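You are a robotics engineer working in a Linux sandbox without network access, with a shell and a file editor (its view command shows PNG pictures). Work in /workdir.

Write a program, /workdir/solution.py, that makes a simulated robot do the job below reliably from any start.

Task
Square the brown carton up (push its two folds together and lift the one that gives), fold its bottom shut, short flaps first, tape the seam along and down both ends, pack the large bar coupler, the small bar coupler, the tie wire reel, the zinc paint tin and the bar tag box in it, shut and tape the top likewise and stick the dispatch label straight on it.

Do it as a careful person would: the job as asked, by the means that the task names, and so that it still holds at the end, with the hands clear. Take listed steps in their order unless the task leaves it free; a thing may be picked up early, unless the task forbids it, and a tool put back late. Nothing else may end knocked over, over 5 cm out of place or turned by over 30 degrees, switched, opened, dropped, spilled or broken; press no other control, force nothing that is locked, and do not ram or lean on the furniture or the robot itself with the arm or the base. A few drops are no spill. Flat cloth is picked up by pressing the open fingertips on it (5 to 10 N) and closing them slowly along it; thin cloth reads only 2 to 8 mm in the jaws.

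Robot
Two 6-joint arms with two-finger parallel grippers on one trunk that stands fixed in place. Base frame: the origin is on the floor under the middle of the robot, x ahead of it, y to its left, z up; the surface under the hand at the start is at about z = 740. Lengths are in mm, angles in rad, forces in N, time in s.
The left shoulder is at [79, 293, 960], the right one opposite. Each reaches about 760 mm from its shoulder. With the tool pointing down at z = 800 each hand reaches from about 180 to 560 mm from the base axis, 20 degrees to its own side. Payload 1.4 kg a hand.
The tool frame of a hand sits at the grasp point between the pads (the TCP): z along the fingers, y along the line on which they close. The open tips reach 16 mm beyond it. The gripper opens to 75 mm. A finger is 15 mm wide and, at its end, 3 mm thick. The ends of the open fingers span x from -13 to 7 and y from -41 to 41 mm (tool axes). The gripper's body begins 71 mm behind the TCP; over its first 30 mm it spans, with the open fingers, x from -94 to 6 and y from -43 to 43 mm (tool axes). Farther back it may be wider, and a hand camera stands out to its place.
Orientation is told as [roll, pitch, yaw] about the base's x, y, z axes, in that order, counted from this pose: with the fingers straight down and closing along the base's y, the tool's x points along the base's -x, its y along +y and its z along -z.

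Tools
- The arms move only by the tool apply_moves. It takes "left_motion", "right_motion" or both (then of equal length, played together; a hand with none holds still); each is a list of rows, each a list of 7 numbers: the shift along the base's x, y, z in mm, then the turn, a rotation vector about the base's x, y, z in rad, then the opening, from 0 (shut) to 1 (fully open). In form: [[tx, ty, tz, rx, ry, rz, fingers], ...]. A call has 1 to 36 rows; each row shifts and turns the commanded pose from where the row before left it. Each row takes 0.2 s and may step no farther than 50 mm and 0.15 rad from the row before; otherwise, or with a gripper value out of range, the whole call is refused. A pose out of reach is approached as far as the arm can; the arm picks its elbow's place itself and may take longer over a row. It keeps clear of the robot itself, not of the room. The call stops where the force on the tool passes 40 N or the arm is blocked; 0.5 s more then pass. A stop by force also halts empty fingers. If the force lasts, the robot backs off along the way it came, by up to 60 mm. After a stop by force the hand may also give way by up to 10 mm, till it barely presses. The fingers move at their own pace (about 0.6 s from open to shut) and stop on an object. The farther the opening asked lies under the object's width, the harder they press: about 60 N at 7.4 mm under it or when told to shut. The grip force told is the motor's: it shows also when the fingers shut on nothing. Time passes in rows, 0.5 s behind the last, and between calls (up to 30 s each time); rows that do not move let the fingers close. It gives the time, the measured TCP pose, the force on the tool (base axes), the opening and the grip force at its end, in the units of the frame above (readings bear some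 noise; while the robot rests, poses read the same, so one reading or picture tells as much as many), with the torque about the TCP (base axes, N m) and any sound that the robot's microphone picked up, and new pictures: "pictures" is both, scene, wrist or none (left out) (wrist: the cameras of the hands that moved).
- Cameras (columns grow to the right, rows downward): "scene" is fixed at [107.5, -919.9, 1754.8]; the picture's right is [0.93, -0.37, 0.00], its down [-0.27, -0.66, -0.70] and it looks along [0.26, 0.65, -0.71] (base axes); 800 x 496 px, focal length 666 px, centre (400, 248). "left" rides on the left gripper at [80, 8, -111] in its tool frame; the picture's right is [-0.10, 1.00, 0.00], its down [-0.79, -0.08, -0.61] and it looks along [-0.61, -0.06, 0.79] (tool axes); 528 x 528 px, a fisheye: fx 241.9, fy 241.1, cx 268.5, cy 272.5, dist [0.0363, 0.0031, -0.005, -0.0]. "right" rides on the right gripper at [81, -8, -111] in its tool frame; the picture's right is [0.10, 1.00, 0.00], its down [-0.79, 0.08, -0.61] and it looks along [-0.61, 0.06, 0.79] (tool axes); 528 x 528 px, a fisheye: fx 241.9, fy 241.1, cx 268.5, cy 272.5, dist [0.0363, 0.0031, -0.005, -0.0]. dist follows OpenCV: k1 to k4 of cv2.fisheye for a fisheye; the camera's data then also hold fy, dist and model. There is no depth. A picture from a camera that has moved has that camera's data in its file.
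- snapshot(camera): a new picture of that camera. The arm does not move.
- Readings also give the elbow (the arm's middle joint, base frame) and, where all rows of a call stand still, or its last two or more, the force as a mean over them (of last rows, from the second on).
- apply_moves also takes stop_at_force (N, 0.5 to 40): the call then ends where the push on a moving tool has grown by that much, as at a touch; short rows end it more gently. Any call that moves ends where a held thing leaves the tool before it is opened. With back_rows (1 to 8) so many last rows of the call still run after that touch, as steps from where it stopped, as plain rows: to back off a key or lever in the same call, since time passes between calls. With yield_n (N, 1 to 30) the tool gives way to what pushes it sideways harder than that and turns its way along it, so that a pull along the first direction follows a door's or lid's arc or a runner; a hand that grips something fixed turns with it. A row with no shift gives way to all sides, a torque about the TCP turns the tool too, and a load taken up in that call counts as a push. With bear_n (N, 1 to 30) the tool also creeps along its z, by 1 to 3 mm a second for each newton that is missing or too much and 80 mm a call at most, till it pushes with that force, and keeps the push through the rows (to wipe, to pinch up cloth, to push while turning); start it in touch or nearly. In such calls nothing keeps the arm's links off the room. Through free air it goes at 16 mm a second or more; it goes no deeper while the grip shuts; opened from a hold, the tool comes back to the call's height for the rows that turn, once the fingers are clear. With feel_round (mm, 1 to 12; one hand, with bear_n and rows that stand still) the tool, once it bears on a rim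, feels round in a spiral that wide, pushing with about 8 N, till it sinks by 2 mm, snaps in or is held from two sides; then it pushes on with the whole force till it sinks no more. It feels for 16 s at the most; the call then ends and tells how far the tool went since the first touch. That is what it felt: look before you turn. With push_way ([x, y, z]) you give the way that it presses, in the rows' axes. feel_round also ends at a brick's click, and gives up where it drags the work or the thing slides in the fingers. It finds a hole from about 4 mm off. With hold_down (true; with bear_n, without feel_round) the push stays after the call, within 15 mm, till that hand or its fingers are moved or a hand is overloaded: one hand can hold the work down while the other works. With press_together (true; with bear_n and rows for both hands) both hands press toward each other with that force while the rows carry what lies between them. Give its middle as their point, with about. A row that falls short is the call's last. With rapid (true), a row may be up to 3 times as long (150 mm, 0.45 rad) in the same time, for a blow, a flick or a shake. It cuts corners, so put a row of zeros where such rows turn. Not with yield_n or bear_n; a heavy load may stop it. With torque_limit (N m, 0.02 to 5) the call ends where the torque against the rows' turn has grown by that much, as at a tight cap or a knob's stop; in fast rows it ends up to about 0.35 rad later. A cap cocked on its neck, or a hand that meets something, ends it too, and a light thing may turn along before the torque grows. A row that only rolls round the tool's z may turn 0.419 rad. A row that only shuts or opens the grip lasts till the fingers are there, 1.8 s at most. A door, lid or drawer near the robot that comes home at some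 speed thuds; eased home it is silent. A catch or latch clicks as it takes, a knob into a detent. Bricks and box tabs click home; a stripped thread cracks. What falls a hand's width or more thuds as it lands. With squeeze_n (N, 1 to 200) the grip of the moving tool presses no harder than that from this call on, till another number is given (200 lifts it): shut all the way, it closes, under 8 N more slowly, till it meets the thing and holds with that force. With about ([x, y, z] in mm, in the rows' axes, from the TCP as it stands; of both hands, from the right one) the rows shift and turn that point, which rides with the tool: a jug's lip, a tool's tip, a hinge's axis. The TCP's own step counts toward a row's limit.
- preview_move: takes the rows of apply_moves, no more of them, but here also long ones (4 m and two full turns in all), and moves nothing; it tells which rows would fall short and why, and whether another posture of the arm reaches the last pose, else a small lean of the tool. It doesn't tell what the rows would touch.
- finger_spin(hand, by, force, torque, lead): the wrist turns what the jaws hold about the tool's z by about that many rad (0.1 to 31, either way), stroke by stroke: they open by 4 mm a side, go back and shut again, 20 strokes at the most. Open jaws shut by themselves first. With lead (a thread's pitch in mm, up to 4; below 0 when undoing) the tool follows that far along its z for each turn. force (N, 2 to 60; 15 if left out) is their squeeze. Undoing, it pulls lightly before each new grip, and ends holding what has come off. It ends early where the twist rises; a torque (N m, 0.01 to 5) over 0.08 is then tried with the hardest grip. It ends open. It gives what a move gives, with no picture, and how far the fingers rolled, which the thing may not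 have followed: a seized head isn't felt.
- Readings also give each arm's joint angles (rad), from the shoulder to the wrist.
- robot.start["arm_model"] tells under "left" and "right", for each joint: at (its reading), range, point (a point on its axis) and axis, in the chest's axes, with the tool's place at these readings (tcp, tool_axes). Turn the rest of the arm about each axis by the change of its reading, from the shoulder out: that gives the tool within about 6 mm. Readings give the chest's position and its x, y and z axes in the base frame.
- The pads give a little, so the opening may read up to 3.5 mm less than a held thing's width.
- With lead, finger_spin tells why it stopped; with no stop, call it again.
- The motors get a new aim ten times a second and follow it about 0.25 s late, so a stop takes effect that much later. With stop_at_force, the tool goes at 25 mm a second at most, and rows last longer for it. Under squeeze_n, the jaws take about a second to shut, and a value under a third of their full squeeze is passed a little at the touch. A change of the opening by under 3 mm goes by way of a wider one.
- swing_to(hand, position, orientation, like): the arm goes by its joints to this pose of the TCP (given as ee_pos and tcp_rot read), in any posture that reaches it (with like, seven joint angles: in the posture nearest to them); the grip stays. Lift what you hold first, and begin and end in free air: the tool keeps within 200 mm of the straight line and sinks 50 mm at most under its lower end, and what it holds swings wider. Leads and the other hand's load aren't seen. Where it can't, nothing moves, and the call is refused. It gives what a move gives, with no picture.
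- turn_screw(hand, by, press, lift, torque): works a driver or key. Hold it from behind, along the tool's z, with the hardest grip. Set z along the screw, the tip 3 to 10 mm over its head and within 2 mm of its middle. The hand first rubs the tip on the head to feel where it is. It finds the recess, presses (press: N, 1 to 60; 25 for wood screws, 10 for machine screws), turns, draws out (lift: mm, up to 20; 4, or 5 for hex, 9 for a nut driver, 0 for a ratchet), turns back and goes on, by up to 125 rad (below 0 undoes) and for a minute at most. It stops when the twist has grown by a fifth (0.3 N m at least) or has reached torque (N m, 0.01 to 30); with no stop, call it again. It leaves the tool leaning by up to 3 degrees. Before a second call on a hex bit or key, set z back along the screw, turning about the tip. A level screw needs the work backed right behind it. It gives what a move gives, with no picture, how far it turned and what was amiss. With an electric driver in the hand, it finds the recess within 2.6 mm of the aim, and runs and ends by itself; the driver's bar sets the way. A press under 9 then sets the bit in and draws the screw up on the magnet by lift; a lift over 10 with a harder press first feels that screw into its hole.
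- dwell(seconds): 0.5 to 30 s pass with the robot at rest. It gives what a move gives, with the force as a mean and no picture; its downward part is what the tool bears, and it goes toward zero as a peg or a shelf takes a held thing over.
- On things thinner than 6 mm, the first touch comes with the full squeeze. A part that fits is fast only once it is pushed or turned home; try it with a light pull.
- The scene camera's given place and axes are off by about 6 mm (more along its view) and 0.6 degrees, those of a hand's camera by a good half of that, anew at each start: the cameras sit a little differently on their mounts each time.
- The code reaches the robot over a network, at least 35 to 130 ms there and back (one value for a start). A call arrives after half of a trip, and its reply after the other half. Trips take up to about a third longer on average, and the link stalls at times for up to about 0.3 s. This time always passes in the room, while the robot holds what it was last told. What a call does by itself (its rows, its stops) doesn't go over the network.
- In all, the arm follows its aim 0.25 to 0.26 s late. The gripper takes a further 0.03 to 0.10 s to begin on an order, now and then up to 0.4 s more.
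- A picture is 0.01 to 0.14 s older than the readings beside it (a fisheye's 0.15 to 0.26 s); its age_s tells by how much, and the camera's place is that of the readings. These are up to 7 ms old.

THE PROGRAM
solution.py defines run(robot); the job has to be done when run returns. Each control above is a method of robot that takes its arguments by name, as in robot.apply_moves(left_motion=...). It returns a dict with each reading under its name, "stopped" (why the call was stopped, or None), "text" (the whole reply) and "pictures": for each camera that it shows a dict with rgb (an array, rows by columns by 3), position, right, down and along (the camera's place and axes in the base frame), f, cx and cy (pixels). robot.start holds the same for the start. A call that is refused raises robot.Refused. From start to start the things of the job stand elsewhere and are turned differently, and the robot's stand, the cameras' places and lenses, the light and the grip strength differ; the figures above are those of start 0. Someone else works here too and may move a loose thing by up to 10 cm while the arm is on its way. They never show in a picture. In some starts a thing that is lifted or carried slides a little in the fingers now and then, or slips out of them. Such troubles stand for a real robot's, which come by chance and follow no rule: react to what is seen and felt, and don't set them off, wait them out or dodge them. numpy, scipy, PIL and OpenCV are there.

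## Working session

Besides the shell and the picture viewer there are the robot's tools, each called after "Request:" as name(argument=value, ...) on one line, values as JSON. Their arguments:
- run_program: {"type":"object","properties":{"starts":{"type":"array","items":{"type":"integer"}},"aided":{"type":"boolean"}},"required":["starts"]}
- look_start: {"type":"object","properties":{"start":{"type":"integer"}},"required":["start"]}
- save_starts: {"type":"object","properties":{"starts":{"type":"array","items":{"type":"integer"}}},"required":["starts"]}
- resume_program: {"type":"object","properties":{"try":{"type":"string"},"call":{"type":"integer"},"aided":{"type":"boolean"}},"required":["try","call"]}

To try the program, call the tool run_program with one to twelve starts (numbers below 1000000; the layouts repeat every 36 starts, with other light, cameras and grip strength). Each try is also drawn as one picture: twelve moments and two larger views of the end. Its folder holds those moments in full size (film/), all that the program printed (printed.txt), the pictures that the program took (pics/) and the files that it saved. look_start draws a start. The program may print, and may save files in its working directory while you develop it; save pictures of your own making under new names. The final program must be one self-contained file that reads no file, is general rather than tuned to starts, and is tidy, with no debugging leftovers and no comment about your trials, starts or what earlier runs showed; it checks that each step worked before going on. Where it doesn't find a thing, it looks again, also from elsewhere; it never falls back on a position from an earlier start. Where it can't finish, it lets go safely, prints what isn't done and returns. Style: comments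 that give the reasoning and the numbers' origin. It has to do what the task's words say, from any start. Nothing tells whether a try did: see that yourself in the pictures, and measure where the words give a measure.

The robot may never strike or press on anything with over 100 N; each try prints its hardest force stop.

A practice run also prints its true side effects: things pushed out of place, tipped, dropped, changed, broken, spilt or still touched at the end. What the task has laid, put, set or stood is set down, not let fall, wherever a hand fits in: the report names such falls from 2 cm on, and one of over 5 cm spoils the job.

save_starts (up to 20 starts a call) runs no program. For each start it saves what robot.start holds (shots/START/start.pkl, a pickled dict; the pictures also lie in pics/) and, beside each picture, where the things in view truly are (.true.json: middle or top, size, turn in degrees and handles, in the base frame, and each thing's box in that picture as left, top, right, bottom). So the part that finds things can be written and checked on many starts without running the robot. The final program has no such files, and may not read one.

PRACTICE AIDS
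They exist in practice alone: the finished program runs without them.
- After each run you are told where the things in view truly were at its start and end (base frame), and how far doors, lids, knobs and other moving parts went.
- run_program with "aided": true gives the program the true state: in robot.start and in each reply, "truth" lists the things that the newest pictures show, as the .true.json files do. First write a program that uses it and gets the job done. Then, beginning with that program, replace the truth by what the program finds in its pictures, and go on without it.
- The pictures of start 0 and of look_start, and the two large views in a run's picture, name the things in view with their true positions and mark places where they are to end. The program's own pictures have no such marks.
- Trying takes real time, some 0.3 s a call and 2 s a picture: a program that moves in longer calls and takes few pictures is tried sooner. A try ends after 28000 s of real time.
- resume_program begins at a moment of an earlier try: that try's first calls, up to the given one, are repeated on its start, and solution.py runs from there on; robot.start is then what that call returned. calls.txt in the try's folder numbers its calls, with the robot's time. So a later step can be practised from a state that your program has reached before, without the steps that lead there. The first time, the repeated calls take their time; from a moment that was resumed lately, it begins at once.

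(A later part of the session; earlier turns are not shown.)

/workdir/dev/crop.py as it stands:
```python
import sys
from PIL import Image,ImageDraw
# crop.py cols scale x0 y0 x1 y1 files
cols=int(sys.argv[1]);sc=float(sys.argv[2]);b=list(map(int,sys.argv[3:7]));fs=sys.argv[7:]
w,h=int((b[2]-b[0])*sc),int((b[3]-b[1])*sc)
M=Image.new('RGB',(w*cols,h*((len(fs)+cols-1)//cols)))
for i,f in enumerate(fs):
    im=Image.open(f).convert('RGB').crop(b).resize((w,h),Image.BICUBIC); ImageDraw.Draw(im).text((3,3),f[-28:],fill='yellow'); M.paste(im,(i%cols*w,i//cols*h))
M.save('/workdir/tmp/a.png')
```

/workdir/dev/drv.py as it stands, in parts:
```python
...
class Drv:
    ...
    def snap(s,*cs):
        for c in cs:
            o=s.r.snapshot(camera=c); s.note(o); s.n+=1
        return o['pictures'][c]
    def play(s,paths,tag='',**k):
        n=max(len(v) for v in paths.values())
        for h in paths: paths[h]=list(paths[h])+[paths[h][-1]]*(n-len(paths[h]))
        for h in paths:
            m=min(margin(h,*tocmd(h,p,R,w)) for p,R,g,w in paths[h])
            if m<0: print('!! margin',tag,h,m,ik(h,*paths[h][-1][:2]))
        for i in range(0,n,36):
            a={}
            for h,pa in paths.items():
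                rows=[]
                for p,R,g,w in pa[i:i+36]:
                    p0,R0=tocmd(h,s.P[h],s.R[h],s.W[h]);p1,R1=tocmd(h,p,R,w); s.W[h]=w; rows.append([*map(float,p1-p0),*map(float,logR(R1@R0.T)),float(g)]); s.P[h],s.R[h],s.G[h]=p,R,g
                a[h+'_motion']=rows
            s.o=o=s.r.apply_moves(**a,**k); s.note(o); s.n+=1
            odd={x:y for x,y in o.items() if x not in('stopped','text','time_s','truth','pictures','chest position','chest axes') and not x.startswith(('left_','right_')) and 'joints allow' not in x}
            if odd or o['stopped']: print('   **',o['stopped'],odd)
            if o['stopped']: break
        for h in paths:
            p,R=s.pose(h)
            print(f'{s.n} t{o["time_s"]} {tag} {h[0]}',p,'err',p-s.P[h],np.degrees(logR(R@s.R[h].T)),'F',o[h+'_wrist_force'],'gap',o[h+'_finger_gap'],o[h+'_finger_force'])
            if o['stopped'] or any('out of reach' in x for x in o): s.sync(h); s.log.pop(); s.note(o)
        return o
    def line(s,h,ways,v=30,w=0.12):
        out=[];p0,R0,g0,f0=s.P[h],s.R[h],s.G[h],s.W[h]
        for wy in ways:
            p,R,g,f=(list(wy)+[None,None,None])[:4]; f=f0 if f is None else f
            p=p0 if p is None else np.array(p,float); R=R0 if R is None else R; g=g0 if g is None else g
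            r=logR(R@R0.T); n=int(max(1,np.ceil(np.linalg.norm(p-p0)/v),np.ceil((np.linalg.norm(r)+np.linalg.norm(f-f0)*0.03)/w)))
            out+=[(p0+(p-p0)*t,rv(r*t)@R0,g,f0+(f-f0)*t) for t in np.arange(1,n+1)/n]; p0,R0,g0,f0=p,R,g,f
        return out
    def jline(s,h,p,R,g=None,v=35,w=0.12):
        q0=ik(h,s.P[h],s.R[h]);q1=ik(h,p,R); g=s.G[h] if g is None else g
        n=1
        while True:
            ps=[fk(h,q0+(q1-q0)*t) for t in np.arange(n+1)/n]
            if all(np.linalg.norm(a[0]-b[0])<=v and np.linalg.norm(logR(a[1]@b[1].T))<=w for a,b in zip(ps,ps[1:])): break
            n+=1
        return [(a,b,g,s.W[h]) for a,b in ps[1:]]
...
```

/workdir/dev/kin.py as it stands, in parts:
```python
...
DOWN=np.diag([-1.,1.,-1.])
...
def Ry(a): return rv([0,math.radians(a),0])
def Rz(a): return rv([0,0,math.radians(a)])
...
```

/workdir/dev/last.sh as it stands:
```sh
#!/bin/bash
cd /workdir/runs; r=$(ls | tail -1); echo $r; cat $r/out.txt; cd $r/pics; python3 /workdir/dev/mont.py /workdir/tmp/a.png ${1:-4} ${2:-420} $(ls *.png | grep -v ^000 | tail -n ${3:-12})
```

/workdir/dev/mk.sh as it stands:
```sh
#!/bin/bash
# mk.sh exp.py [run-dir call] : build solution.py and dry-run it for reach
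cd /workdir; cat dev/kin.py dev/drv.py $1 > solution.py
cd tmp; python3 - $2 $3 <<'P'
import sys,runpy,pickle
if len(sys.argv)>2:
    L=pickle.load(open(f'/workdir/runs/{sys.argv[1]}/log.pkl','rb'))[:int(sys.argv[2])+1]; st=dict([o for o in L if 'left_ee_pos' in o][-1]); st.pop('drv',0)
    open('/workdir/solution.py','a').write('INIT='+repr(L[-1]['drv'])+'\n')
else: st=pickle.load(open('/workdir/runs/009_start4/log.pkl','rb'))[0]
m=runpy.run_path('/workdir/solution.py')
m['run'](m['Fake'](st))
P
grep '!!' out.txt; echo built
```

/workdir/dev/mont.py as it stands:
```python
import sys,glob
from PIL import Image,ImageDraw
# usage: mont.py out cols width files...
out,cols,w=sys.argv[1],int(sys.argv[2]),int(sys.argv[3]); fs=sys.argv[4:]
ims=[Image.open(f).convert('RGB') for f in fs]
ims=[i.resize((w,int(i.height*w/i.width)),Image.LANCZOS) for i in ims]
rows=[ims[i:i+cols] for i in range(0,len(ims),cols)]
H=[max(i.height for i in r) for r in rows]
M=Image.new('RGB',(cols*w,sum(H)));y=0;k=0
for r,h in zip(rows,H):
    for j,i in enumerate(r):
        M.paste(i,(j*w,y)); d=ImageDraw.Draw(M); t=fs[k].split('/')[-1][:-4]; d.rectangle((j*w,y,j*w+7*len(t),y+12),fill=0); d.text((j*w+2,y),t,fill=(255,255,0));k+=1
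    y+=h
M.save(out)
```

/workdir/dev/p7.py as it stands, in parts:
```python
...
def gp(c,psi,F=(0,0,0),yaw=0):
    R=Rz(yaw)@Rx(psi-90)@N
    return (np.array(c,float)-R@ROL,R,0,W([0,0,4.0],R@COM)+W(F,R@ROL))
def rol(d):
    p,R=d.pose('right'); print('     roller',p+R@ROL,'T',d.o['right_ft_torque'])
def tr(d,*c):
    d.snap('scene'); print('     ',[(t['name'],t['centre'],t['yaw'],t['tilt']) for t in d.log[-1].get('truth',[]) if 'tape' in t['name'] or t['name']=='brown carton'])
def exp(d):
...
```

Request:
resume_program(try="018_start4", call=16, aided=true)

```text
start 4: the program ran to its end; ended at 76 s after 19 calls; force stops 0; side effects: wk gun is still touched; picture: runs/021_start4/film.png
truly, at the start (base frame, mm): brown carton middle [460.0, -145.0, 742.0], turned -90.0 degrees; large bar coupler middle [297.0, 89.0, 756.0], turned -177.0 degrees; brown carton inside top [415.0, -145.0, 828.0], turned -90.0 degrees; small bar coupler middle [340.0, 220.0, 753.0], turned -120.0 degrees; tie wire reel middle [488.0, 22.0, 755.0], turned 95.0 degrees; zinc paint tin middle [362.0, 138.0, 760.0], turned 86.0 degrees; bar tag box middle [444.0, 137.0, 755.0], turned 88.0 degrees; dispatch label middle [605.0, 70.0, 815.0], turned -90.0 degrees; brown carton left bottom flap middle [370.0, -110.0, 749.0], turned to 0.0 degrees (shut 90.0, open 0.0); brown carton front bottom flap middle [366.0, -145.0, 742.0], turned to 0.0 degrees (shut 90.0, open 0.0); brown carton left wall middle [460.0, -110.0, 749.0], turned to 2.0 degrees (shut 90.0, open 0.0); label feeder middle [631.0, 70.0, 777.0], turned -90.0 degrees; brown carton back bottom flap middle [366.0, -315.0, 752.0], turned to 0.0 degrees (shut 90.0, open 0.0); brown carton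 left top flap middle [550.0, -110.0, 749.0], turned to 0.0 degrees (shut 90.0, open 0.0); brown carton back wall middle [460.0, -315.0, 752.0], turned to 178.0 degrees (shut 90.0, open 0.0); brown carton front top flap middle [554.0, -145.0, 742.0], turned to 0.0 degrees (shut 90.0, open 0.0)
truly, at the end (base frame, mm): brown carton middle [460.0, -145.0, 742.0], turned -90.0 degrees; large bar coupler middle [297.0, 89.0, 756.0], turned -177.0 degrees; brown carton inside top [415.0, -145.0, 828.0], turned -90.0 degrees; small bar coupler middle [340.0, 220.0, 753.0], turned -120.0 degrees; tie wire reel middle [488.0, 22.0, 755.0], turned 95.0 degrees; zinc paint tin middle [362.0, 138.0, 760.0], turned 86.0 degrees; bar tag box middle [444.0, 137.0, 755.0], turned 88.0 degrees; dispatch label middle [605.0, 70.0, 815.0], turned -90.0 degrees; red tape gun middle [452.0, -221.0, 968.0], turned -49.0 degrees; brown carton left wall middle [460.0, -110.0, 749.0], turned to 2.0 degrees (shut 90.0, open 0.0); brown carton front bottom flap middle [366.0, -145.0, 742.0], turned to 0.0 degrees (shut 90.0, open 0.0); brown carton left bottom flap middle [370.0, -110.0, 749.0], turned to -0.0 degrees (shut 90.0, open 0.0); brown carton back wall middle [460.0, -315.0, 752.0], turned to 178.0 degrees (shut 90.0, open 0.0); label feeder middle [631.0, 70.0, 777.0], turned -90.0 degrees; brown carton back bottom flap middle [366.0, -315.0, 752.0], turned to 0.0 degrees (shut 90.0, open 0.0); brown carton front top flap middle [554.0, -145.0, 742.0], turned to 0.0 degrees (shut 90.0, open 0.0)
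truly, parts that move: brown carton left bottom flap turns from 90 (shut) to 0 (open) degrees: 0 at the start, 0 to 0 on the way, -0 at the end; brown carton front bottom flap turns from 90 (shut) to 0 (open) degrees: 0 at the start, 0 to 0 on the way, 0 at the end; brown carton left wall turns from 90 (shut) to 0 (open) degrees: 2 at the start, 2 to 2 on the way, 2 at the end; brown carton back bottom flap turns from 90 (shut) to 0 (open) degrees: 0 at the start, 0 to 0 on the way, 0 at the end; brown carton left top flap turns from 90 (shut) to 0 (open) degrees: 0 at the start, 0 to 0.3 on the way, 0.3 at the end; brown carton back wall turns from 90 (shut) to 0 (open) degrees: 178 at the start, 178 to 178 on the way, 178 at the end; brown carton front top flap turns from 90 (shut) to 0 (open) degrees: 0 at the start, 0 to 0.1 on the way, 0 at the end; brown carton back top flap turns from 90 (shut) to 0 (open) degrees: 0 at the start, 0 to 0.4 on the way, 0.4 at the end
```

```bash
cd /workdir && bash dev/last.sh 4 420 16 | grep -v "^[0-9]* t.* l "; python3 dev/crop.py 3 1.2 340 140 620 400 runs/021*/pics/0[1-9]*scene.png
```

```text
021_start4
17 t27.4  r [ 550.8 -349.6 1014.7] err [-1.2 -1.  -0.7] [ 0.3 -0.1  0.1] F [1.0, -0.9, -4.1] gap 21.9 54.9
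     roller [ 544.1 -380.2  829.1] T [0.13, -0.04, -0.01]
18 t31.1  r [ 553.2 -347.7  944.1] err [ 1.2  0.1 -3.1] [0.2 0.6 0.1] F [-0.2, -0.4, 2.8] gap 21.9 55.2
     roller [ 544.2 -329.4  757. ] T [0.22, 0.02, -0.02]
19 t34.8  r [ 551.9 -263.2  946.4] err [-0.1 -5.5 -0.9] [-0.6 -0.2 -0.4] F [0.1, -0.4, 1.8] gap 21.9 55.1
     roller [ 545.5 -247.2  758.9] T [0.08, -0.01, -0.01]
20 t37.4  r [ 553.4 -198.1  983.6] err [ 1.4 -0.4 -3.7] [0.3 0.1 0.2] F [0.6, -0.7, -4.4] gap 21.9 55.0
     roller [ 545.9 -179.3  796.4] T [0.11, -0.02, 0.03]
      [('brown carton', [460.0, -145.0, 742.0], -90.0, 0), ('red tape gun', [540.0, -220.0, 945.0], -129.0, 86)]
   ** stopped in row 20 (right hand): the arm was blocked; the commanded pose is now the measured one {'stops so far': 1, 'stopped in row 20 (right hand)': 'the arm was blocked; the commanded pose is now the measured one'}
22 t42.7  r [ 552.1 -348.8  944.8] err [ 0.1 -1.1 -2.5] [1.1 0.3 0.4] F [0.2, 0.7, 0.8] gap 21.9 54.9
     roller [ 543.9 -327.5  757.9] T [0.25, 0.02, 0.0]
   ** stopped in row 16 (right hand): the arm was blocked; the commanded pose is now the measured one {'stops so far': 2, 'stopped in row 16 (right hand)': 'the arm was blocked; the commanded pose is now the measured one'}
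23 t47.1  r [ 551.6 -274.7  948. ] err [ -0.4 -16.9   0.8] [-4.4  0.1 -3.5] F [-0.2, -0.2, -0.1] gap 21.9 54.7
     roller [ 545.  -271.1  759.9] T [0.07, 0.08, -0.03]
   ** None {'stops so far': 2}
24 t49.7  r [ 550.  -196.2  976.7] err [ -2.    1.5 -10.5] [0.2 1.5 1.3] F [0.1, -0.5, -3.6] gap 21.9 55.3
     roller [ 537.8 -178.2  789.8] T [0.12, -0.07, 0.03]
      [('brown carton', [460.0, -145.0, 742.0], -90.0, 0), ('red tape gun', [536.0, -218.0, 939.0], -135.0, 85)]
   ** None {'stops so far': 2}
26 t53.9  r [ 551.5 -248.9  924.7] err [-0.5  2.9 -6.4] [0.6 1.5 0.1] F [0.6, 1.4, 10.6] gap 21.9 55.0
     roller [ 540.3 -325.5  753.1] T [-0.78, 0.12, -0.04]
   ** None {'stops so far': 2}
27 t57.5  r [ 550.3 -171.6  919.1] err [ -1.7  -9.8 -12. ] [-4.   3.  -1.8] F [1.5, -1.2, 9.6] gap 21.9 55.0
     roller [ 531.8 -261.   754.5] T [-1.38, 0.13, 0.1]
   ** None {'stops so far': 2}
28 t60.6  r [ 551.3 -101.1  960.4] err [ -0.7   0.6 -10.7] [0.2 1.7 0.4] F [1.3, 0.6, -6.1] gap 21.9 55.0
     roller [ 539.6 -178.9  789.4] T [0.22, -0.1, -0.04]
      [('brown carton', [460.0, -145.0, 742.0], -90.0, 0), ('red tape gun', [537.0, -139.0, 938.0], -100.0, 84)]
   ** None {'stops so far': 2}
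30 t64.0  r [487.6 -92.7 977.9] err [-3.2  4.  -7.6] [-1.4  1.1  0.1] F [-1.0, 0.5, -3.9] gap 21.9 55.2
     roller [ 513.4 -110.6  792.3] T [0.08, 0.19, -0.02]
   ** None {'stops so far': 2}
31 t66.2  r [490.5 -93.3 945.7] err [-0.3  3.3  0.2] [-1.3 -0.3  1.1] F [-2.6, 0.7, 6.5] gap 21.9 54.8
     roller [ 521.  -110.5  760.7] T [-0.09, 0.11, -0.03]
   ** None {'stops so far': 2}
32 t70.8  r [386.2 -85.7 945.1] err [ 5.4  0.9 -0.4] [-1.4 -3.1  0.2] F [1.8, -0.3, 1.9] gap 21.9 55.3
     roller [ 425.5 -103.6  761.9] T [-0.14, -0.27, 0.05]
      [('brown carton', [460.0, -145.0, 742.0], -90.0, 0), ('red tape gun', [415.0, -104.0, 912.0], -17.0, 88)]
   ** None {'stops so far': 2}
34 t75.6  r [ 438.5 -193.3 1004.9] err [ -2.    1.2 -10.5] [-1.1  1.7  0.6] F [0.8, -0.8, -4.3] gap 21.9 55.3
     roller [ 452.6 -222.1  819.5] T [0.19, 0.05, 0.02]
      [('brown carton', [460.0, -145.0, 742.0], -90.0, 0), ('red tape gun', [452.0, -221.0, 968.0], -49.0, 87)]
```

View /workdir/tmp/a.png

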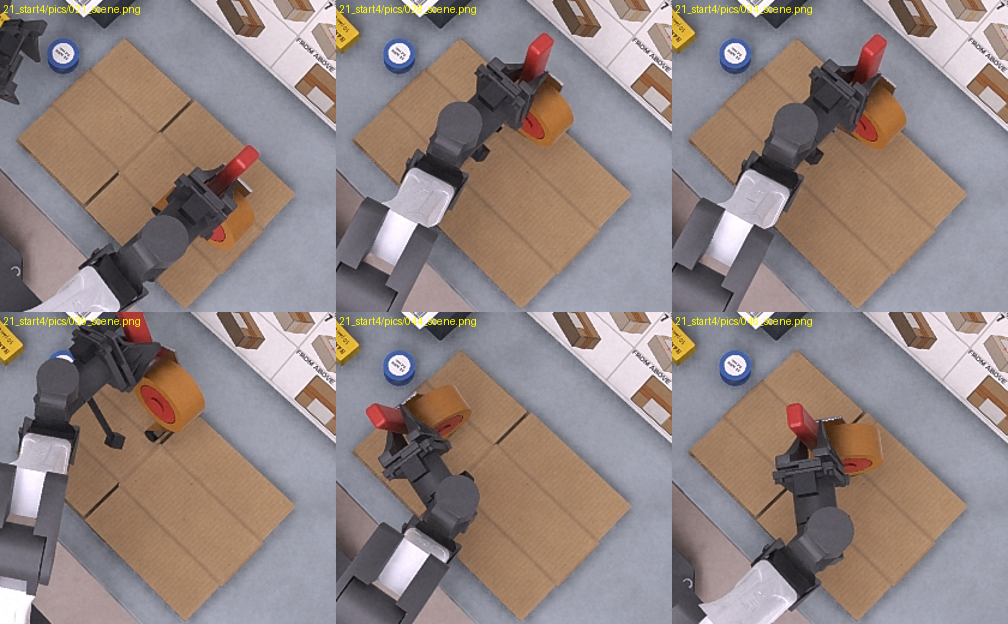

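```bash
cd /workdir && python3 - <<'E'
s=open('dev/p7.py').read().split('def exp')[0]
open('dev/p8.py','w').write(s+'''def exp(d):
    d.play({'right':d.line('right',[gp([540,-380,860],70)]),'left':d.jline('left',np.array([460,-90,880.]),Rz(-20)@Ry(-10)@DOWN)});rol(d);tr(d);d.snap('left')
    print(d.o['text'])
''')
E
bash dev/mk.sh dev/p8.py 021_start4 35
```

```text
builtTraceback (most recent call last):
  File "<stdin>", line 7, in <module>
  File "/workdir/solution.py", line 166, in run
    try: exp(d)
         ~~~^^^
  File "/workdir/solution.py", line 185, in exp
    d.play({'right':d.line('right',[gp([540,-380,860],70)]),'left':d.jline('left',np.array([460,-90,880.]),Rz(-20)@Ry(-10)@DOWN)});rol(d);tr(d);d.snap('left')
                                                                   ~~~~~~~^^^^^^^^^^^^^^^^^^^^^^^^^^^^^^^^^^^^^^^^^^^^^^^^^^^^^^
  File "/workdir/solution.py", line 136, in jline
    ps=[fk(h,q0+(q1-q0)*t) for t in np.arange(n+1)/n]
                 ~~^~~
TypeError: unsupported operand type(s) for -: 'NoneType' and 'float'
```

Request:
resume_program(try="021_start4", call=35)

```text
start 4: the program crashed; ended at 76 s after 0 calls; force stops 0; side effects: wk gun is still touched; picture: runs/022_start4/film.png
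truly, at the start (base frame, mm): brown carton middle [460.0, -145.0, 742.0], turned -90.0 degrees; large bar coupler middle [297.0, 89.0, 756.0], turned -177.0 degrees; brown carton inside top [415.0, -145.0, 828.0], turned -90.0 degrees; small bar coupler middle [340.0, 220.0, 753.0], turned -120.0 degrees; tie wire reel middle [488.0, 22.0, 755.0], turned 95.0 degrees; zinc paint tin middle [362.0, 138.0, 760.0], turned 86.0 degrees; bar tag box middle [444.0, 137.0, 755.0], turned 88.0 degrees; dispatch label middle [605.0, 70.0, 815.0], turned -90.0 degrees; brown carton left bottom flap middle [370.0, -110.0, 749.0], turned to 0.0 degrees (shut 90.0, open 0.0); brown carton front bottom flap middle [366.0, -145.0, 742.0], turned to 0.0 degrees (shut 90.0, open 0.0); brown carton left wall middle [460.0, -110.0, 749.0], turned to 2.0 degrees (shut 90.0, open 0.0); label feeder middle [631.0, 70.0, 777.0], turned -90.0 degrees; brown carton back bottom flap middle [366.0, -315.0, 752.0], turned to 0.0 degrees (shut 90.0, open 0.0); brown carton left top flap middle [550.0, -110.0, 749.0], turned to 0.0 degrees (shut 90.0, open 0.0); brown carton back wall middle [460.0, -315.0, 752.0], turned to 178.0 degrees (shut 90.0, open 0.0); brown carton front top flap middle [554.0, -145.0, 742.0], turned to 0.0 degrees (shut 90.0, open 0.0)
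truly, at the end (base frame, mm): brown carton middle [460.0, -145.0, 742.0], turned -90.0 degrees; large bar coupler middle [297.0, 89.0, 756.0], turned -177.0 degrees; brown carton inside top [415.0, -145.0, 828.0], turned -90.0 degrees; small bar coupler middle [340.0, 220.0, 753.0], turned -120.0 degrees; tie wire reel middle [488.0, 22.0, 755.0], turned 95.0 degrees; zinc paint tin middle [362.0, 138.0, 760.0], turned 86.0 degrees; bar tag box middle [444.0, 137.0, 755.0], turned 88.0 degrees; dispatch label middle [605.0, 70.0, 815.0], turned -90.0 degrees; red tape gun middle [456.0, -221.0, 974.0], turned -44.0 degrees; brown carton left wall middle [460.0, -110.0, 749.0], turned to 2.0 degrees (shut 90.0, open 0.0); label feeder middle [631.0, 70.0, 777.0], turned -90.0 degrees; brown carton front bottom flap middle [366.0, -145.0, 742.0], turned to 0.0 degrees (shut 90.0, open 0.0); brown carton left bottom flap middle [370.0, -110.0, 749.0], turned to 0.0 degrees (shut 90.0, open 0.0); brown carton back wall middle [460.0, -315.0, 752.0], turned to 178.0 degrees (shut 90.0, open 0.0); brown carton back bottom flap middle [366.0, -315.0, 752.0], turned to 0.0 degrees (shut 90.0, open 0.0); brown carton front top flap middle [554.0, -145.0, 742.0], turned to 0.0 degrees (shut 90.0, open 0.0)
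truly, parts that move: brown carton left bottom flap turns from 90 (shut) to 0 (open) degrees: 0 at the start, 0 to 0 on the way, 0 at the end; brown carton front bottom flap turns from 90 (shut) to 0 (open) degrees: 0 at the start, 0 to 0 on the way, 0 at the end; brown carton left wall turns from 90 (shut) to 0 (open) degrees: 2 at the start, 2 to 2 on the way, 2 at the end; brown carton back bottom flap turns from 90 (shut) to 0 (open) degrees: 0 at the start, 0 to 0 on the way, 0 at the end; brown carton left top flap turns from 90 (shut) to 0 (open) degrees: 0 at the start, 0 to 0.3 on the way, 0.3 at the end; brown carton back wall turns from 90 (shut) to 0 (open) degrees: 178 at the start, 178 to 178 on the way, 178 at the end; brown carton front top flap turns from 90 (shut) to 0 (open) degrees: 0 at the start, 0 to 0.1 on the way, 0 at the end; brown carton back top flap turns from 90 (shut) to 0 (open) degrees: 0 at the start, 0 to 0.4 on the way, 0.4 at the end
Traceback (most recent call last):
  File "solution.py", line 166, in run
    try: exp(d)
         ~~~^^^
  File "solution.py", line 185, in exp
    d.play({'right':d.line('right',[gp([540,-380,860],70)]),'left':d.jline('left',np.array([460,-90,880.]),Rz(-20)@Ry(-10)@DOWN)});rol(d);tr(d);d.snap('left')
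                                                                   ~~~~~~~^^^^^^^^^^^^^^^^^^^^^^^^^^^^^^^^^^^^^^^^^^^^^^^^^^^^^^
  File "solution.py", line 136, in jline
    ps=[fk(h,q0+(q1-q0)*t) for t in np.arange(n+1)/n]
                 ~~^~~
TypeError: unsupported operand type(s) for -: 'NoneType' and 'float'
```

```bash
cd /workdir && bash dev/last.sh 2 600 2
```

```text
022_start4
```

View /workdir/tmp/a.png

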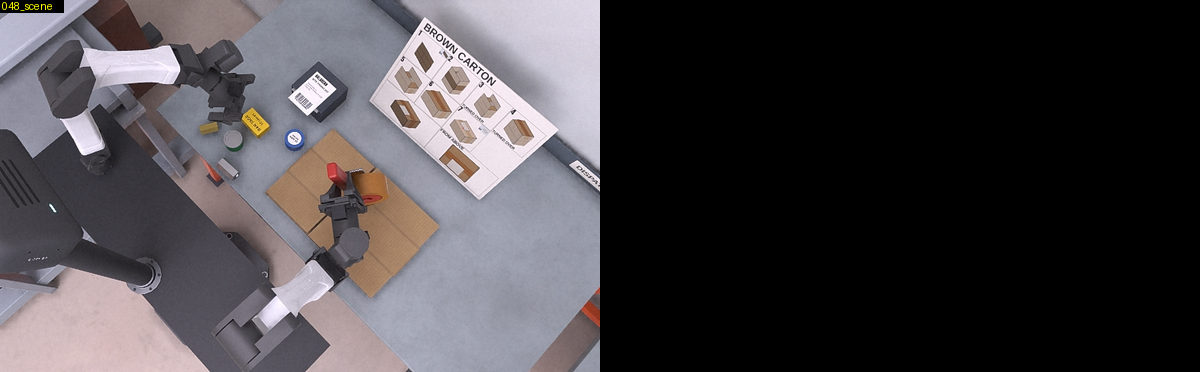

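```bash
cd /workdir && sed -i 's/np.array(\[460,-90,880.\]),Rz(-20)@Ry(-10)@DOWN/np.array([450,-70,860.]),Rz(-45)@Ry(-15)@DOWN/' dev/p8.py && bash dev/mk.sh dev/p8.py 021_start4 35 2>&1 | tail -3
```

```text
                 ~~^~~
TypeError: unsupported operand type(s) for -: 'NoneType' and 'float'
built
```

```bash
cd /workdir && sed -i 's/np.array(\[450,-70,860.\]),Rz(-45)@Ry(-15)@DOWN/np.array([440,-60,860.]),Rz(-45)@Ry(-28)@DOWN/' dev/p8.py && bash dev/mk.sh dev/p8.py 021_start4 35 2>&1 | tail -3
```

```text
built
```

Request:
resume_program(try="021_start4", call=35)

```text
start 4: the program ran to its end; ended at 78 s after 3 calls; force stops 0; side effects: wk gun is still touched; picture: runs/023_start4/film.png
truly, at the start (base frame, mm): brown carton middle [460.0, -145.0, 742.0], turned -90.0 degrees; large bar coupler middle [297.0, 89.0, 756.0], turned -177.0 degrees; brown carton inside top [415.0, -145.0, 828.0], turned -90.0 degrees; small bar coupler middle [340.0, 220.0, 753.0], turned -120.0 degrees; tie wire reel middle [488.0, 22.0, 755.0], turned 95.0 degrees; zinc paint tin middle [362.0, 138.0, 760.0], turned 86.0 degrees; bar tag box middle [444.0, 137.0, 755.0], turned 88.0 degrees; dispatch label middle [605.0, 70.0, 815.0], turned -90.0 degrees; brown carton left bottom flap middle [370.0, -110.0, 749.0], turned to 0.0 degrees (shut 90.0, open 0.0); brown carton front bottom flap middle [366.0, -145.0, 742.0], turned to 0.0 degrees (shut 90.0, open 0.0); brown carton left wall middle [460.0, -110.0, 749.0], turned to 2.0 degrees (shut 90.0, open 0.0); label feeder middle [631.0, 70.0, 777.0], turned -90.0 degrees; brown carton back bottom flap middle [366.0, -315.0, 752.0], turned to 0.0 degrees (shut 90.0, open 0.0);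 brown carton left top flap middle [550.0, -110.0, 749.0], turned to 0.0 degrees (shut 90.0, open 0.0); brown carton back wall middle [460.0, -315.0, 752.0], turned to 178.0 degrees (shut 90.0, open 0.0); brown carton front top flap middle [554.0, -145.0, 742.0], turned to 0.0 degrees (shut 90.0, open 0.0)
truly, at the end (base frame, mm): brown carton middle [460.0, -145.0, 742.0], turned -90.0 degrees; large bar coupler middle [297.0, 89.0, 756.0], turned -177.0 degrees; brown carton inside top [415.0, -145.0, 828.0], turned -90.0 degrees; small bar coupler middle [340.0, 220.0, 753.0], turned -120.0 degrees; tie wire reel middle [488.0, 22.0, 755.0], turned 95.0 degrees; zinc paint tin middle [362.0, 138.0, 760.0], turned 86.0 degrees; bar tag box middle [444.0, 137.0, 755.0], turned 88.0 degrees; dispatch label middle [605.0, 70.0, 815.0], turned -90.0 degrees; red tape gun middle [534.0, -380.0, 1009.0], turned -93.0 degrees; brown carton left wall middle [460.0, -110.0, 749.0], turned to 2.0 degrees (shut 90.0, open 0.0); brown carton left bottom flap middle [370.0, -110.0, 749.0], turned to 0.0 degrees (shut 90.0, open 0.0); brown carton front bottom flap middle [366.0, -145.0, 742.0], turned to 0.0 degrees (shut 90.0, open 0.0); brown carton left top flap middle [550.0, -110.0, 748.0], turned to 0.3 degrees (shut 90.0, open 0.0); brown carton front top flap middle [554.0, -145.0, 742.0], turned to 0.0 degrees (shut 90.0, open 0.0); label feeder middle [631.0, 70.0, 777.0], turned -90.0 degrees; brown carton back wall middle [460.0, -315.0, 752.0], turned to 178.0 degrees (shut 90.0, open 0.0)
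truly, parts that move: brown carton left bottom flap turns from 90 (shut) to 0 (open) degrees: 0 at the start, 0 to 0 on the way, 0 at the end; brown carton front bottom flap turns from 90 (shut) to 0 (open) degrees: 0 at the start, 0 to 0 on the way, 0 at the end; brown carton left wall turns from 90 (shut) to 0 (open) degrees: 2 at the start, 2 to 2 on the way, 2 at the end; brown carton back bottom flap turns from 90 (shut) to 0 (open) degrees: 0 at the start, 0 to 0 on the way, 0 at the end; brown carton left top flap turns from 90 (shut) to 0 (open) degrees: 0 at the start, 0 to 0.3 on the way, 0.3 at the end; brown carton back wall turns from 90 (shut) to 0 (open) degrees: 178 at the start, 178 to 178 on the way, 178 at the end; brown carton front top flap turns from 90 (shut) to 0 (open) degrees: 0 at the start, 0 to 0 on the way, 0 at the end
```

```bash
cd /workdir && bash dev/last.sh 2 600 2
```

```text
023_start4
   ** None {'stops so far': 2}
36 t78.1  r [ 545.1 -347.3 1047. ] err [-1.9  1.4  1.5] [-0.6  0.6  1.1] F [0.9, -1.1, -3.6] gap 21.9 54.9
36 t78.1  l [438.7 -61.5 856.5] err [-1.3 -1.5 -3.5] [-0.2  0.4 -0.4] F [-2.3, 3.0, -0.5] gap 75.0 0.1
     roller [ 536.6 -380.5  861.9] T [0.14, -0.01, 0.04]
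      []
time_s: 78.1
left_ee_pos: [437.8, -64.5, 864.7]
left_tcp_rot: [0.005, -0.508, -0.8]
left_wrist_force: [-2.3, 3.0, -0.5]
left_ft_torque: [-0.02, -0.07, 0.01]
left_finger_gap: 75.0
left_finger_force: 0.1
left_joint angles: [0.766, 0.754, 0.0, 1.281, 0.597, 1.559, -0.03]
left_elbow: [204.8, 160.9, 1152.0]
right_ee_pos: [546.2, -348.6, 1048.0]
right_tcp_rot: [-1.522, -1.195, 1.555]
right_wrist_force: [0.9, -1.1, -3.6]
right_ft_torque: [0.14, -0.01, 0.04]
right_finger_gap: 21.9
right_finger_force: 54.9
right_joint angles: [-0.117, 0.049, 0.0, 2.306, -0.766, 1.424, -0.377]
right_elbow: [93.1, -304.0, 1224.0]
left joints allow a turn about the tool's z of: [2.094, -2.094]
right joints allow a turn about the tool's z of: [2.443, -1.571]
chest position: [0.0, -0.1, 960.1]
chest axes: [[1.0, 0.0, -0.0001], [0.0, 1.0, 0.0001], [0.0001, -0.0001, 1.0]]
stops so far: 2
```

View /workdir/tmp/a.png

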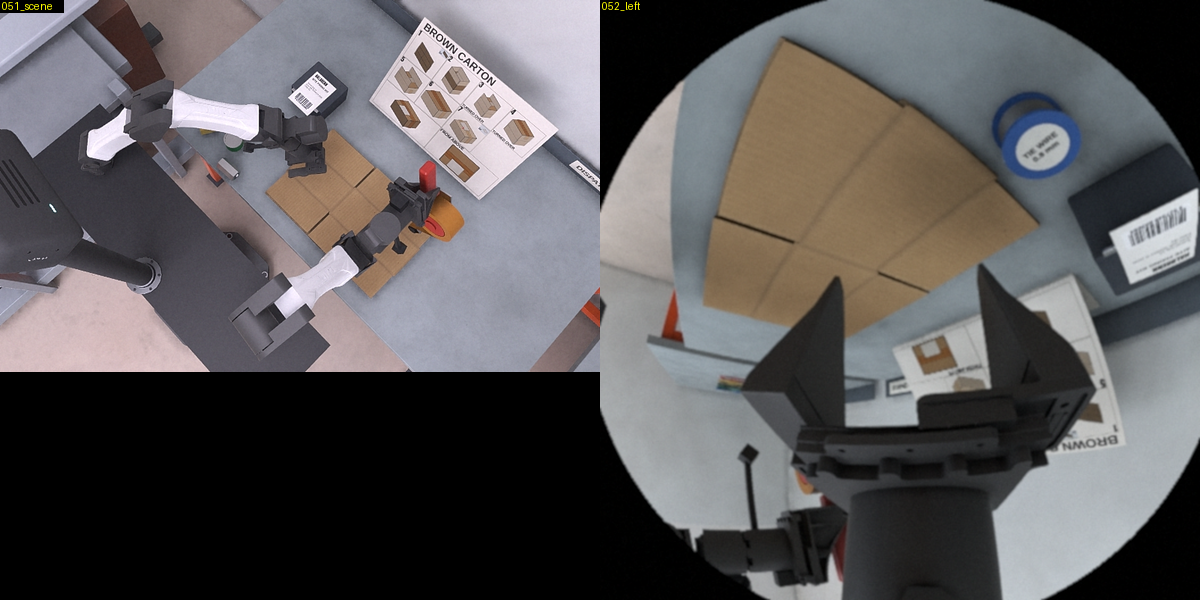

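```bash
cd /workdir && sed -i "s/and 'joints allow' not in x}/and 'joints allow' not in x and 'stop' not in x}/" dev/drv.py && python3 - <<'E'
s=open('dev/p7.py').read().split('def exp')[0]
open('dev/p8.py','w').write(s+'''def exp(d):
    X=570
    d.play({'right':d.line('right',[gp([X,-300,850],60)]),'left':d.jline('left',np.array([350,300,950.]),Rz(-30)@Ry(-10)@DOWN)});rol(d)
    for ps,f,y0,y1 in((40,7,-200,-130),(30,7,-160,-90),(20,7,-130,-70),(40,7,-120,-190)):
        F=(0,0,-f);Y=15
        d.play({'right':d.line('right',[gp([X,y0,790],ps,yaw=Y)],v=20)+[gp([X,y0,z],ps,yaw=Y) for z in(780,772,766,762)]+[gp([X,y0,760],ps,np.array(F)*t,yaw=Y) for t in(.25,.5,.75,1,1,1,1,1)]});rol(d)
        d.play({'right':d.line('right',[gp([X-(y1-y0)*.27,y1,760],ps,F,yaw=Y)],v=6)});rol(d)
        d.play({'right':d.line('right',[gp([X-(y1-y0)*.27,y1,760],ps,yaw=Y),gp([X,y1,800],ps,yaw=Y)],v=10)});rol(d);tr(d)
    d.play({'right':d.line('right',[gp([X,-400,870],60)])});tr(d)
''')
E
bash dev/mk.sh dev/p8.py 018_start4 16 2>&1 | tail
```

```text
built
```

Request:
resume_program(try="018_start4", call=16)

```text
start 4: the program ran to its end; ended at 69 s after 19 calls; force stops 0; side effects: wk gun is still touched; picture: runs/024_start4/film.png
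truly, at the start (base frame, mm): brown carton middle [460.0, -145.0, 742.0], turned -90.0 degrees; large bar coupler middle [297.0, 89.0, 756.0], turned -177.0 degrees; brown carton inside top [415.0, -145.0, 828.0], turned -90.0 degrees; small bar coupler middle [340.0, 220.0, 753.0], turned -120.0 degrees; tie wire reel middle [488.0, 22.0, 755.0], turned 95.0 degrees; zinc paint tin middle [362.0, 138.0, 760.0], turned 86.0 degrees; bar tag box middle [444.0, 137.0, 755.0], turned 88.0 degrees; dispatch label middle [605.0, 70.0, 815.0], turned -90.0 degrees; brown carton left bottom flap middle [370.0, -110.0, 749.0], turned to 0.0 degrees (shut 90.0, open 0.0); brown carton front bottom flap middle [366.0, -145.0, 742.0], turned to 0.0 degrees (shut 90.0, open 0.0); brown carton left wall middle [460.0, -110.0, 749.0], turned to 2.0 degrees (shut 90.0, open 0.0); label feeder middle [631.0, 70.0, 777.0], turned -90.0 degrees; brown carton back bottom flap middle [366.0, -315.0, 752.0], turned to 0.0 degrees (shut 90.0, open 0.0); brown carton left top flap middle [550.0, -110.0, 749.0], turned to 0.0 degrees (shut 90.0, open 0.0); brown carton back wall middle [460.0, -315.0, 752.0], turned to 178.0 degrees (shut 90.0, open 0.0); brown carton front top flap middle [554.0, -145.0, 742.0], turned to 0.0 degrees (shut 90.0, open 0.0)
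truly, at the end (base frame, mm): brown carton middle [460.0, -145.0, 742.0], turned -90.0 degrees; large bar coupler middle [297.0, 89.0, 756.0], turned -177.0 degrees; brown carton inside top [415.0, -145.0, 829.0], turned -90.0 degrees; small bar coupler middle [340.0, 220.0, 753.0], turned -120.0 degrees; tie wire reel middle [488.0, 22.0, 755.0], turned 95.0 degrees; zinc paint tin middle [362.0, 138.0, 760.0], turned 86.0 degrees; bar tag box middle [444.0, 137.0, 755.0], turned 88.0 degrees; dispatch label middle [605.0, 70.0, 815.0], turned -90.0 degrees; red tape gun middle [563.0, -375.0, 1016.0], turned -98.0 degrees; brown carton back top flap middle [554.0, -315.0, 751.0], turned to 0.4 degrees (shut 90.0, open 0.0); brown carton back wall middle [460.0, -315.0, 752.0], turned to 178.0 degrees (shut 90.0, open 0.0); leaflet middle [829.0, -250.0, 873.0], turned -90.0 degrees; brown carton back bottom flap middle [366.0, -315.0, 752.0], turned to 0.0 degrees (shut 90.0, open 0.0); brown carton front top flap middle [554.0, -145.0, 742.0], turned to -0.0 degrees (shut 90.0, open 0.0); brown carton left top flap middle [550.0, -110.0, 748.0], turned to 0.4 degrees (shut 90.0, open 0.0); brown carton left wall middle [460.0, -110.0, 749.0], turned to 2.0 degrees (shut 90.0, open 0.0)
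truly, parts that move: brown carton left bottom flap turns from 90 (shut) to 0 (open) degrees: 0 at the start, 0 to 0 on the way, 0 at the end; brown carton front bottom flap turns from 90 (shut) to 0 (open) degrees: 0 at the start, 0 to 0 on the way, 0 at the end; brown carton left wall turns from 90 (shut) to 0 (open) degrees: 2 at the start, 2 to 2 on the way, 2 at the end; brown carton back bottom flap turns from 90 (shut) to 0 (open) degrees: 0 at the start, 0 to 0 on the way, 0 at the end; brown carton left top flap turns from 90 (shut) to 0 (open) degrees: 0 at the start, 0 to 0.4 on the way, 0.4 at the end; brown carton back wall turns from 90 (shut) to 0 (open) degrees: 178 at the start, 178 to 178 on the way, 178 at the end; brown carton front top flap turns from 90 (shut) to 0 (open) degrees: 0 at the start, 0 to 0 on the way, -0 at the end; brown carton back top flap turns from 90 (shut) to 0 (open) degrees: 0 at the start, 0 to 0.5 on the way, 0.4 at the end
```

```bash
cd /workdir && bash dev/last.sh 4 420 16 | grep -v "^[0-9]* t.* l "; python3 dev/crop.py 3 1.2 340 100 620 400 runs/024*/pics/0[1-9]*scene.png
```

```text
024_start4
17 t28.5  r [ 577.9 -235.6 1027.1] err [ 0.9  1.4 -0.2] [ 0.4 -0.1  0.2] F [-0.4, -1.1, -3.4] gap 21.9 54.9
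     roller [ 571.4 -297.5  849.4] T [0.18, -0.02, 0.02]
18 t33.6  r [546.3 -82.8 905. ] err [ 0.6 -0.4  0.1] [0.5 0.5 0.4] F [-0.8, -0.5, 4.0] gap 21.9 55.2
     roller [ 570.2 -198.8  758.8] T [-0.53, -0.08, -0.07]
19 t36.9  r [529.  -16.8 902. ] err [ 2.2 -4.4 -2.9] [ 0.1  0.6 -0.2] F [-0.5, -1.1, 3.6] gap 21.9 55.1
     roller [ 551.3 -134.2  756.6] T [-0.54, -0.1, -0.03]
20 t38.9  r [546.6 -15.9 939.5] err [ 0.9 -3.4 -5.5] [-0.4  0.3 -0.2] F [-0.2, 1.1, -4.2] gap 21.9 54.9
     roller [ 569.8 -134.4  795.1] T [0.27, 0.01, -0.01]
      []
22 t42.5  r [541.  -21.8 880.3] err [ 1.3 -1.9 -1.6] [0.2 0.7 0.1] F [-0.4, -0.7, 3.1] gap 21.9 54.8
     roller [ 569.9 -161.5  757.6] T [-0.69, -0.14, -0.01]
23 t45.8  r [522.1  46.  879.5] err [ 1.3 -4.1 -2.4] [ 0.5  0.6 -0. ] F [-0.2, -0.8, 1.9] gap 21.9 54.8
     roller [551.1 -93.  756.1] T [-0.57, -0.21, 0.02]
24 t47.8  r [538.4  47.4 916.4] err [-1.3 -2.7 -5.5] [-0.3  0.3 -0.2] F [-1.3, 0.0, -4.5] gap 21.9 55.2
     roller [567.4 -93.4 795. ] T [0.3, 0.0, 0.02]
      []
26 t51.6  r [535.2  27.4 854.8] err [ 0.4 -1.1 -0.5] [ 1.   0.2 -0.1] F [-0.5, -0.2, 3.3] gap 21.9 55.7
     roller [ 569.8 -129.5  756.8] T [-0.79, -0.15, 0.0]
27 t54.4  r [524.2  76.7 853.6] err [  5.7 -11.8  -1.6] [ 1.2  0.1 -1.7] F [0.4, -3.5, 4.1] gap 21.9 55.1
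     roller [554.6 -80.7 755.1] T [-0.67, -0.17, 0.05]
28 t56.6  r [533.9  86.9 890.4] err [-0.9 -1.6 -4.8] [-0.3  0.1 -0.2] F [0.6, 1.8, -5.7] gap 21.9 54.8
     roller [568.4 -72.3 796. ] T [0.27, 0.02, -0.06]
      []
30 t60.8  r [546.1  -2.8 902. ] err [ 0.4 -0.4 -3. ] [ 0.3  0.6 -0. ] F [-0.5, -0.8, 2.3] gap 21.9 54.8
     roller [ 568.7 -119.6  756.1] T [-0.51, -0.07, -0.04]
31 t64.0  r [564.  -65.9 905.4] err [-0.7  6.5  0.4] [ 1.6 -0.2  1.2] F [0.3, 0.3, 2.3] gap 21.9 54.8
     roller [ 591.2 -178.8  757.3] T [-0.39, -0.19, 0.1]
32 t66.1  r [548.4 -72.4 942.5] err [ 2.7  0.  -2.5] [ 0.2 -0.2  0.4] F [0.1, 0.0, -5.2] gap 21.9 55.4
     roller [ 574.  -189.2  797.1] T [0.27, -0.01, -0.02]
      []
34 t68.9  r [ 576.5 -340.6 1042.4] err [-0.5 -3.6 -4.8] [-0.1  0.2 -0.5] F [0.6, 0.8, -4.9] gap 21.9 55.5
      []
```

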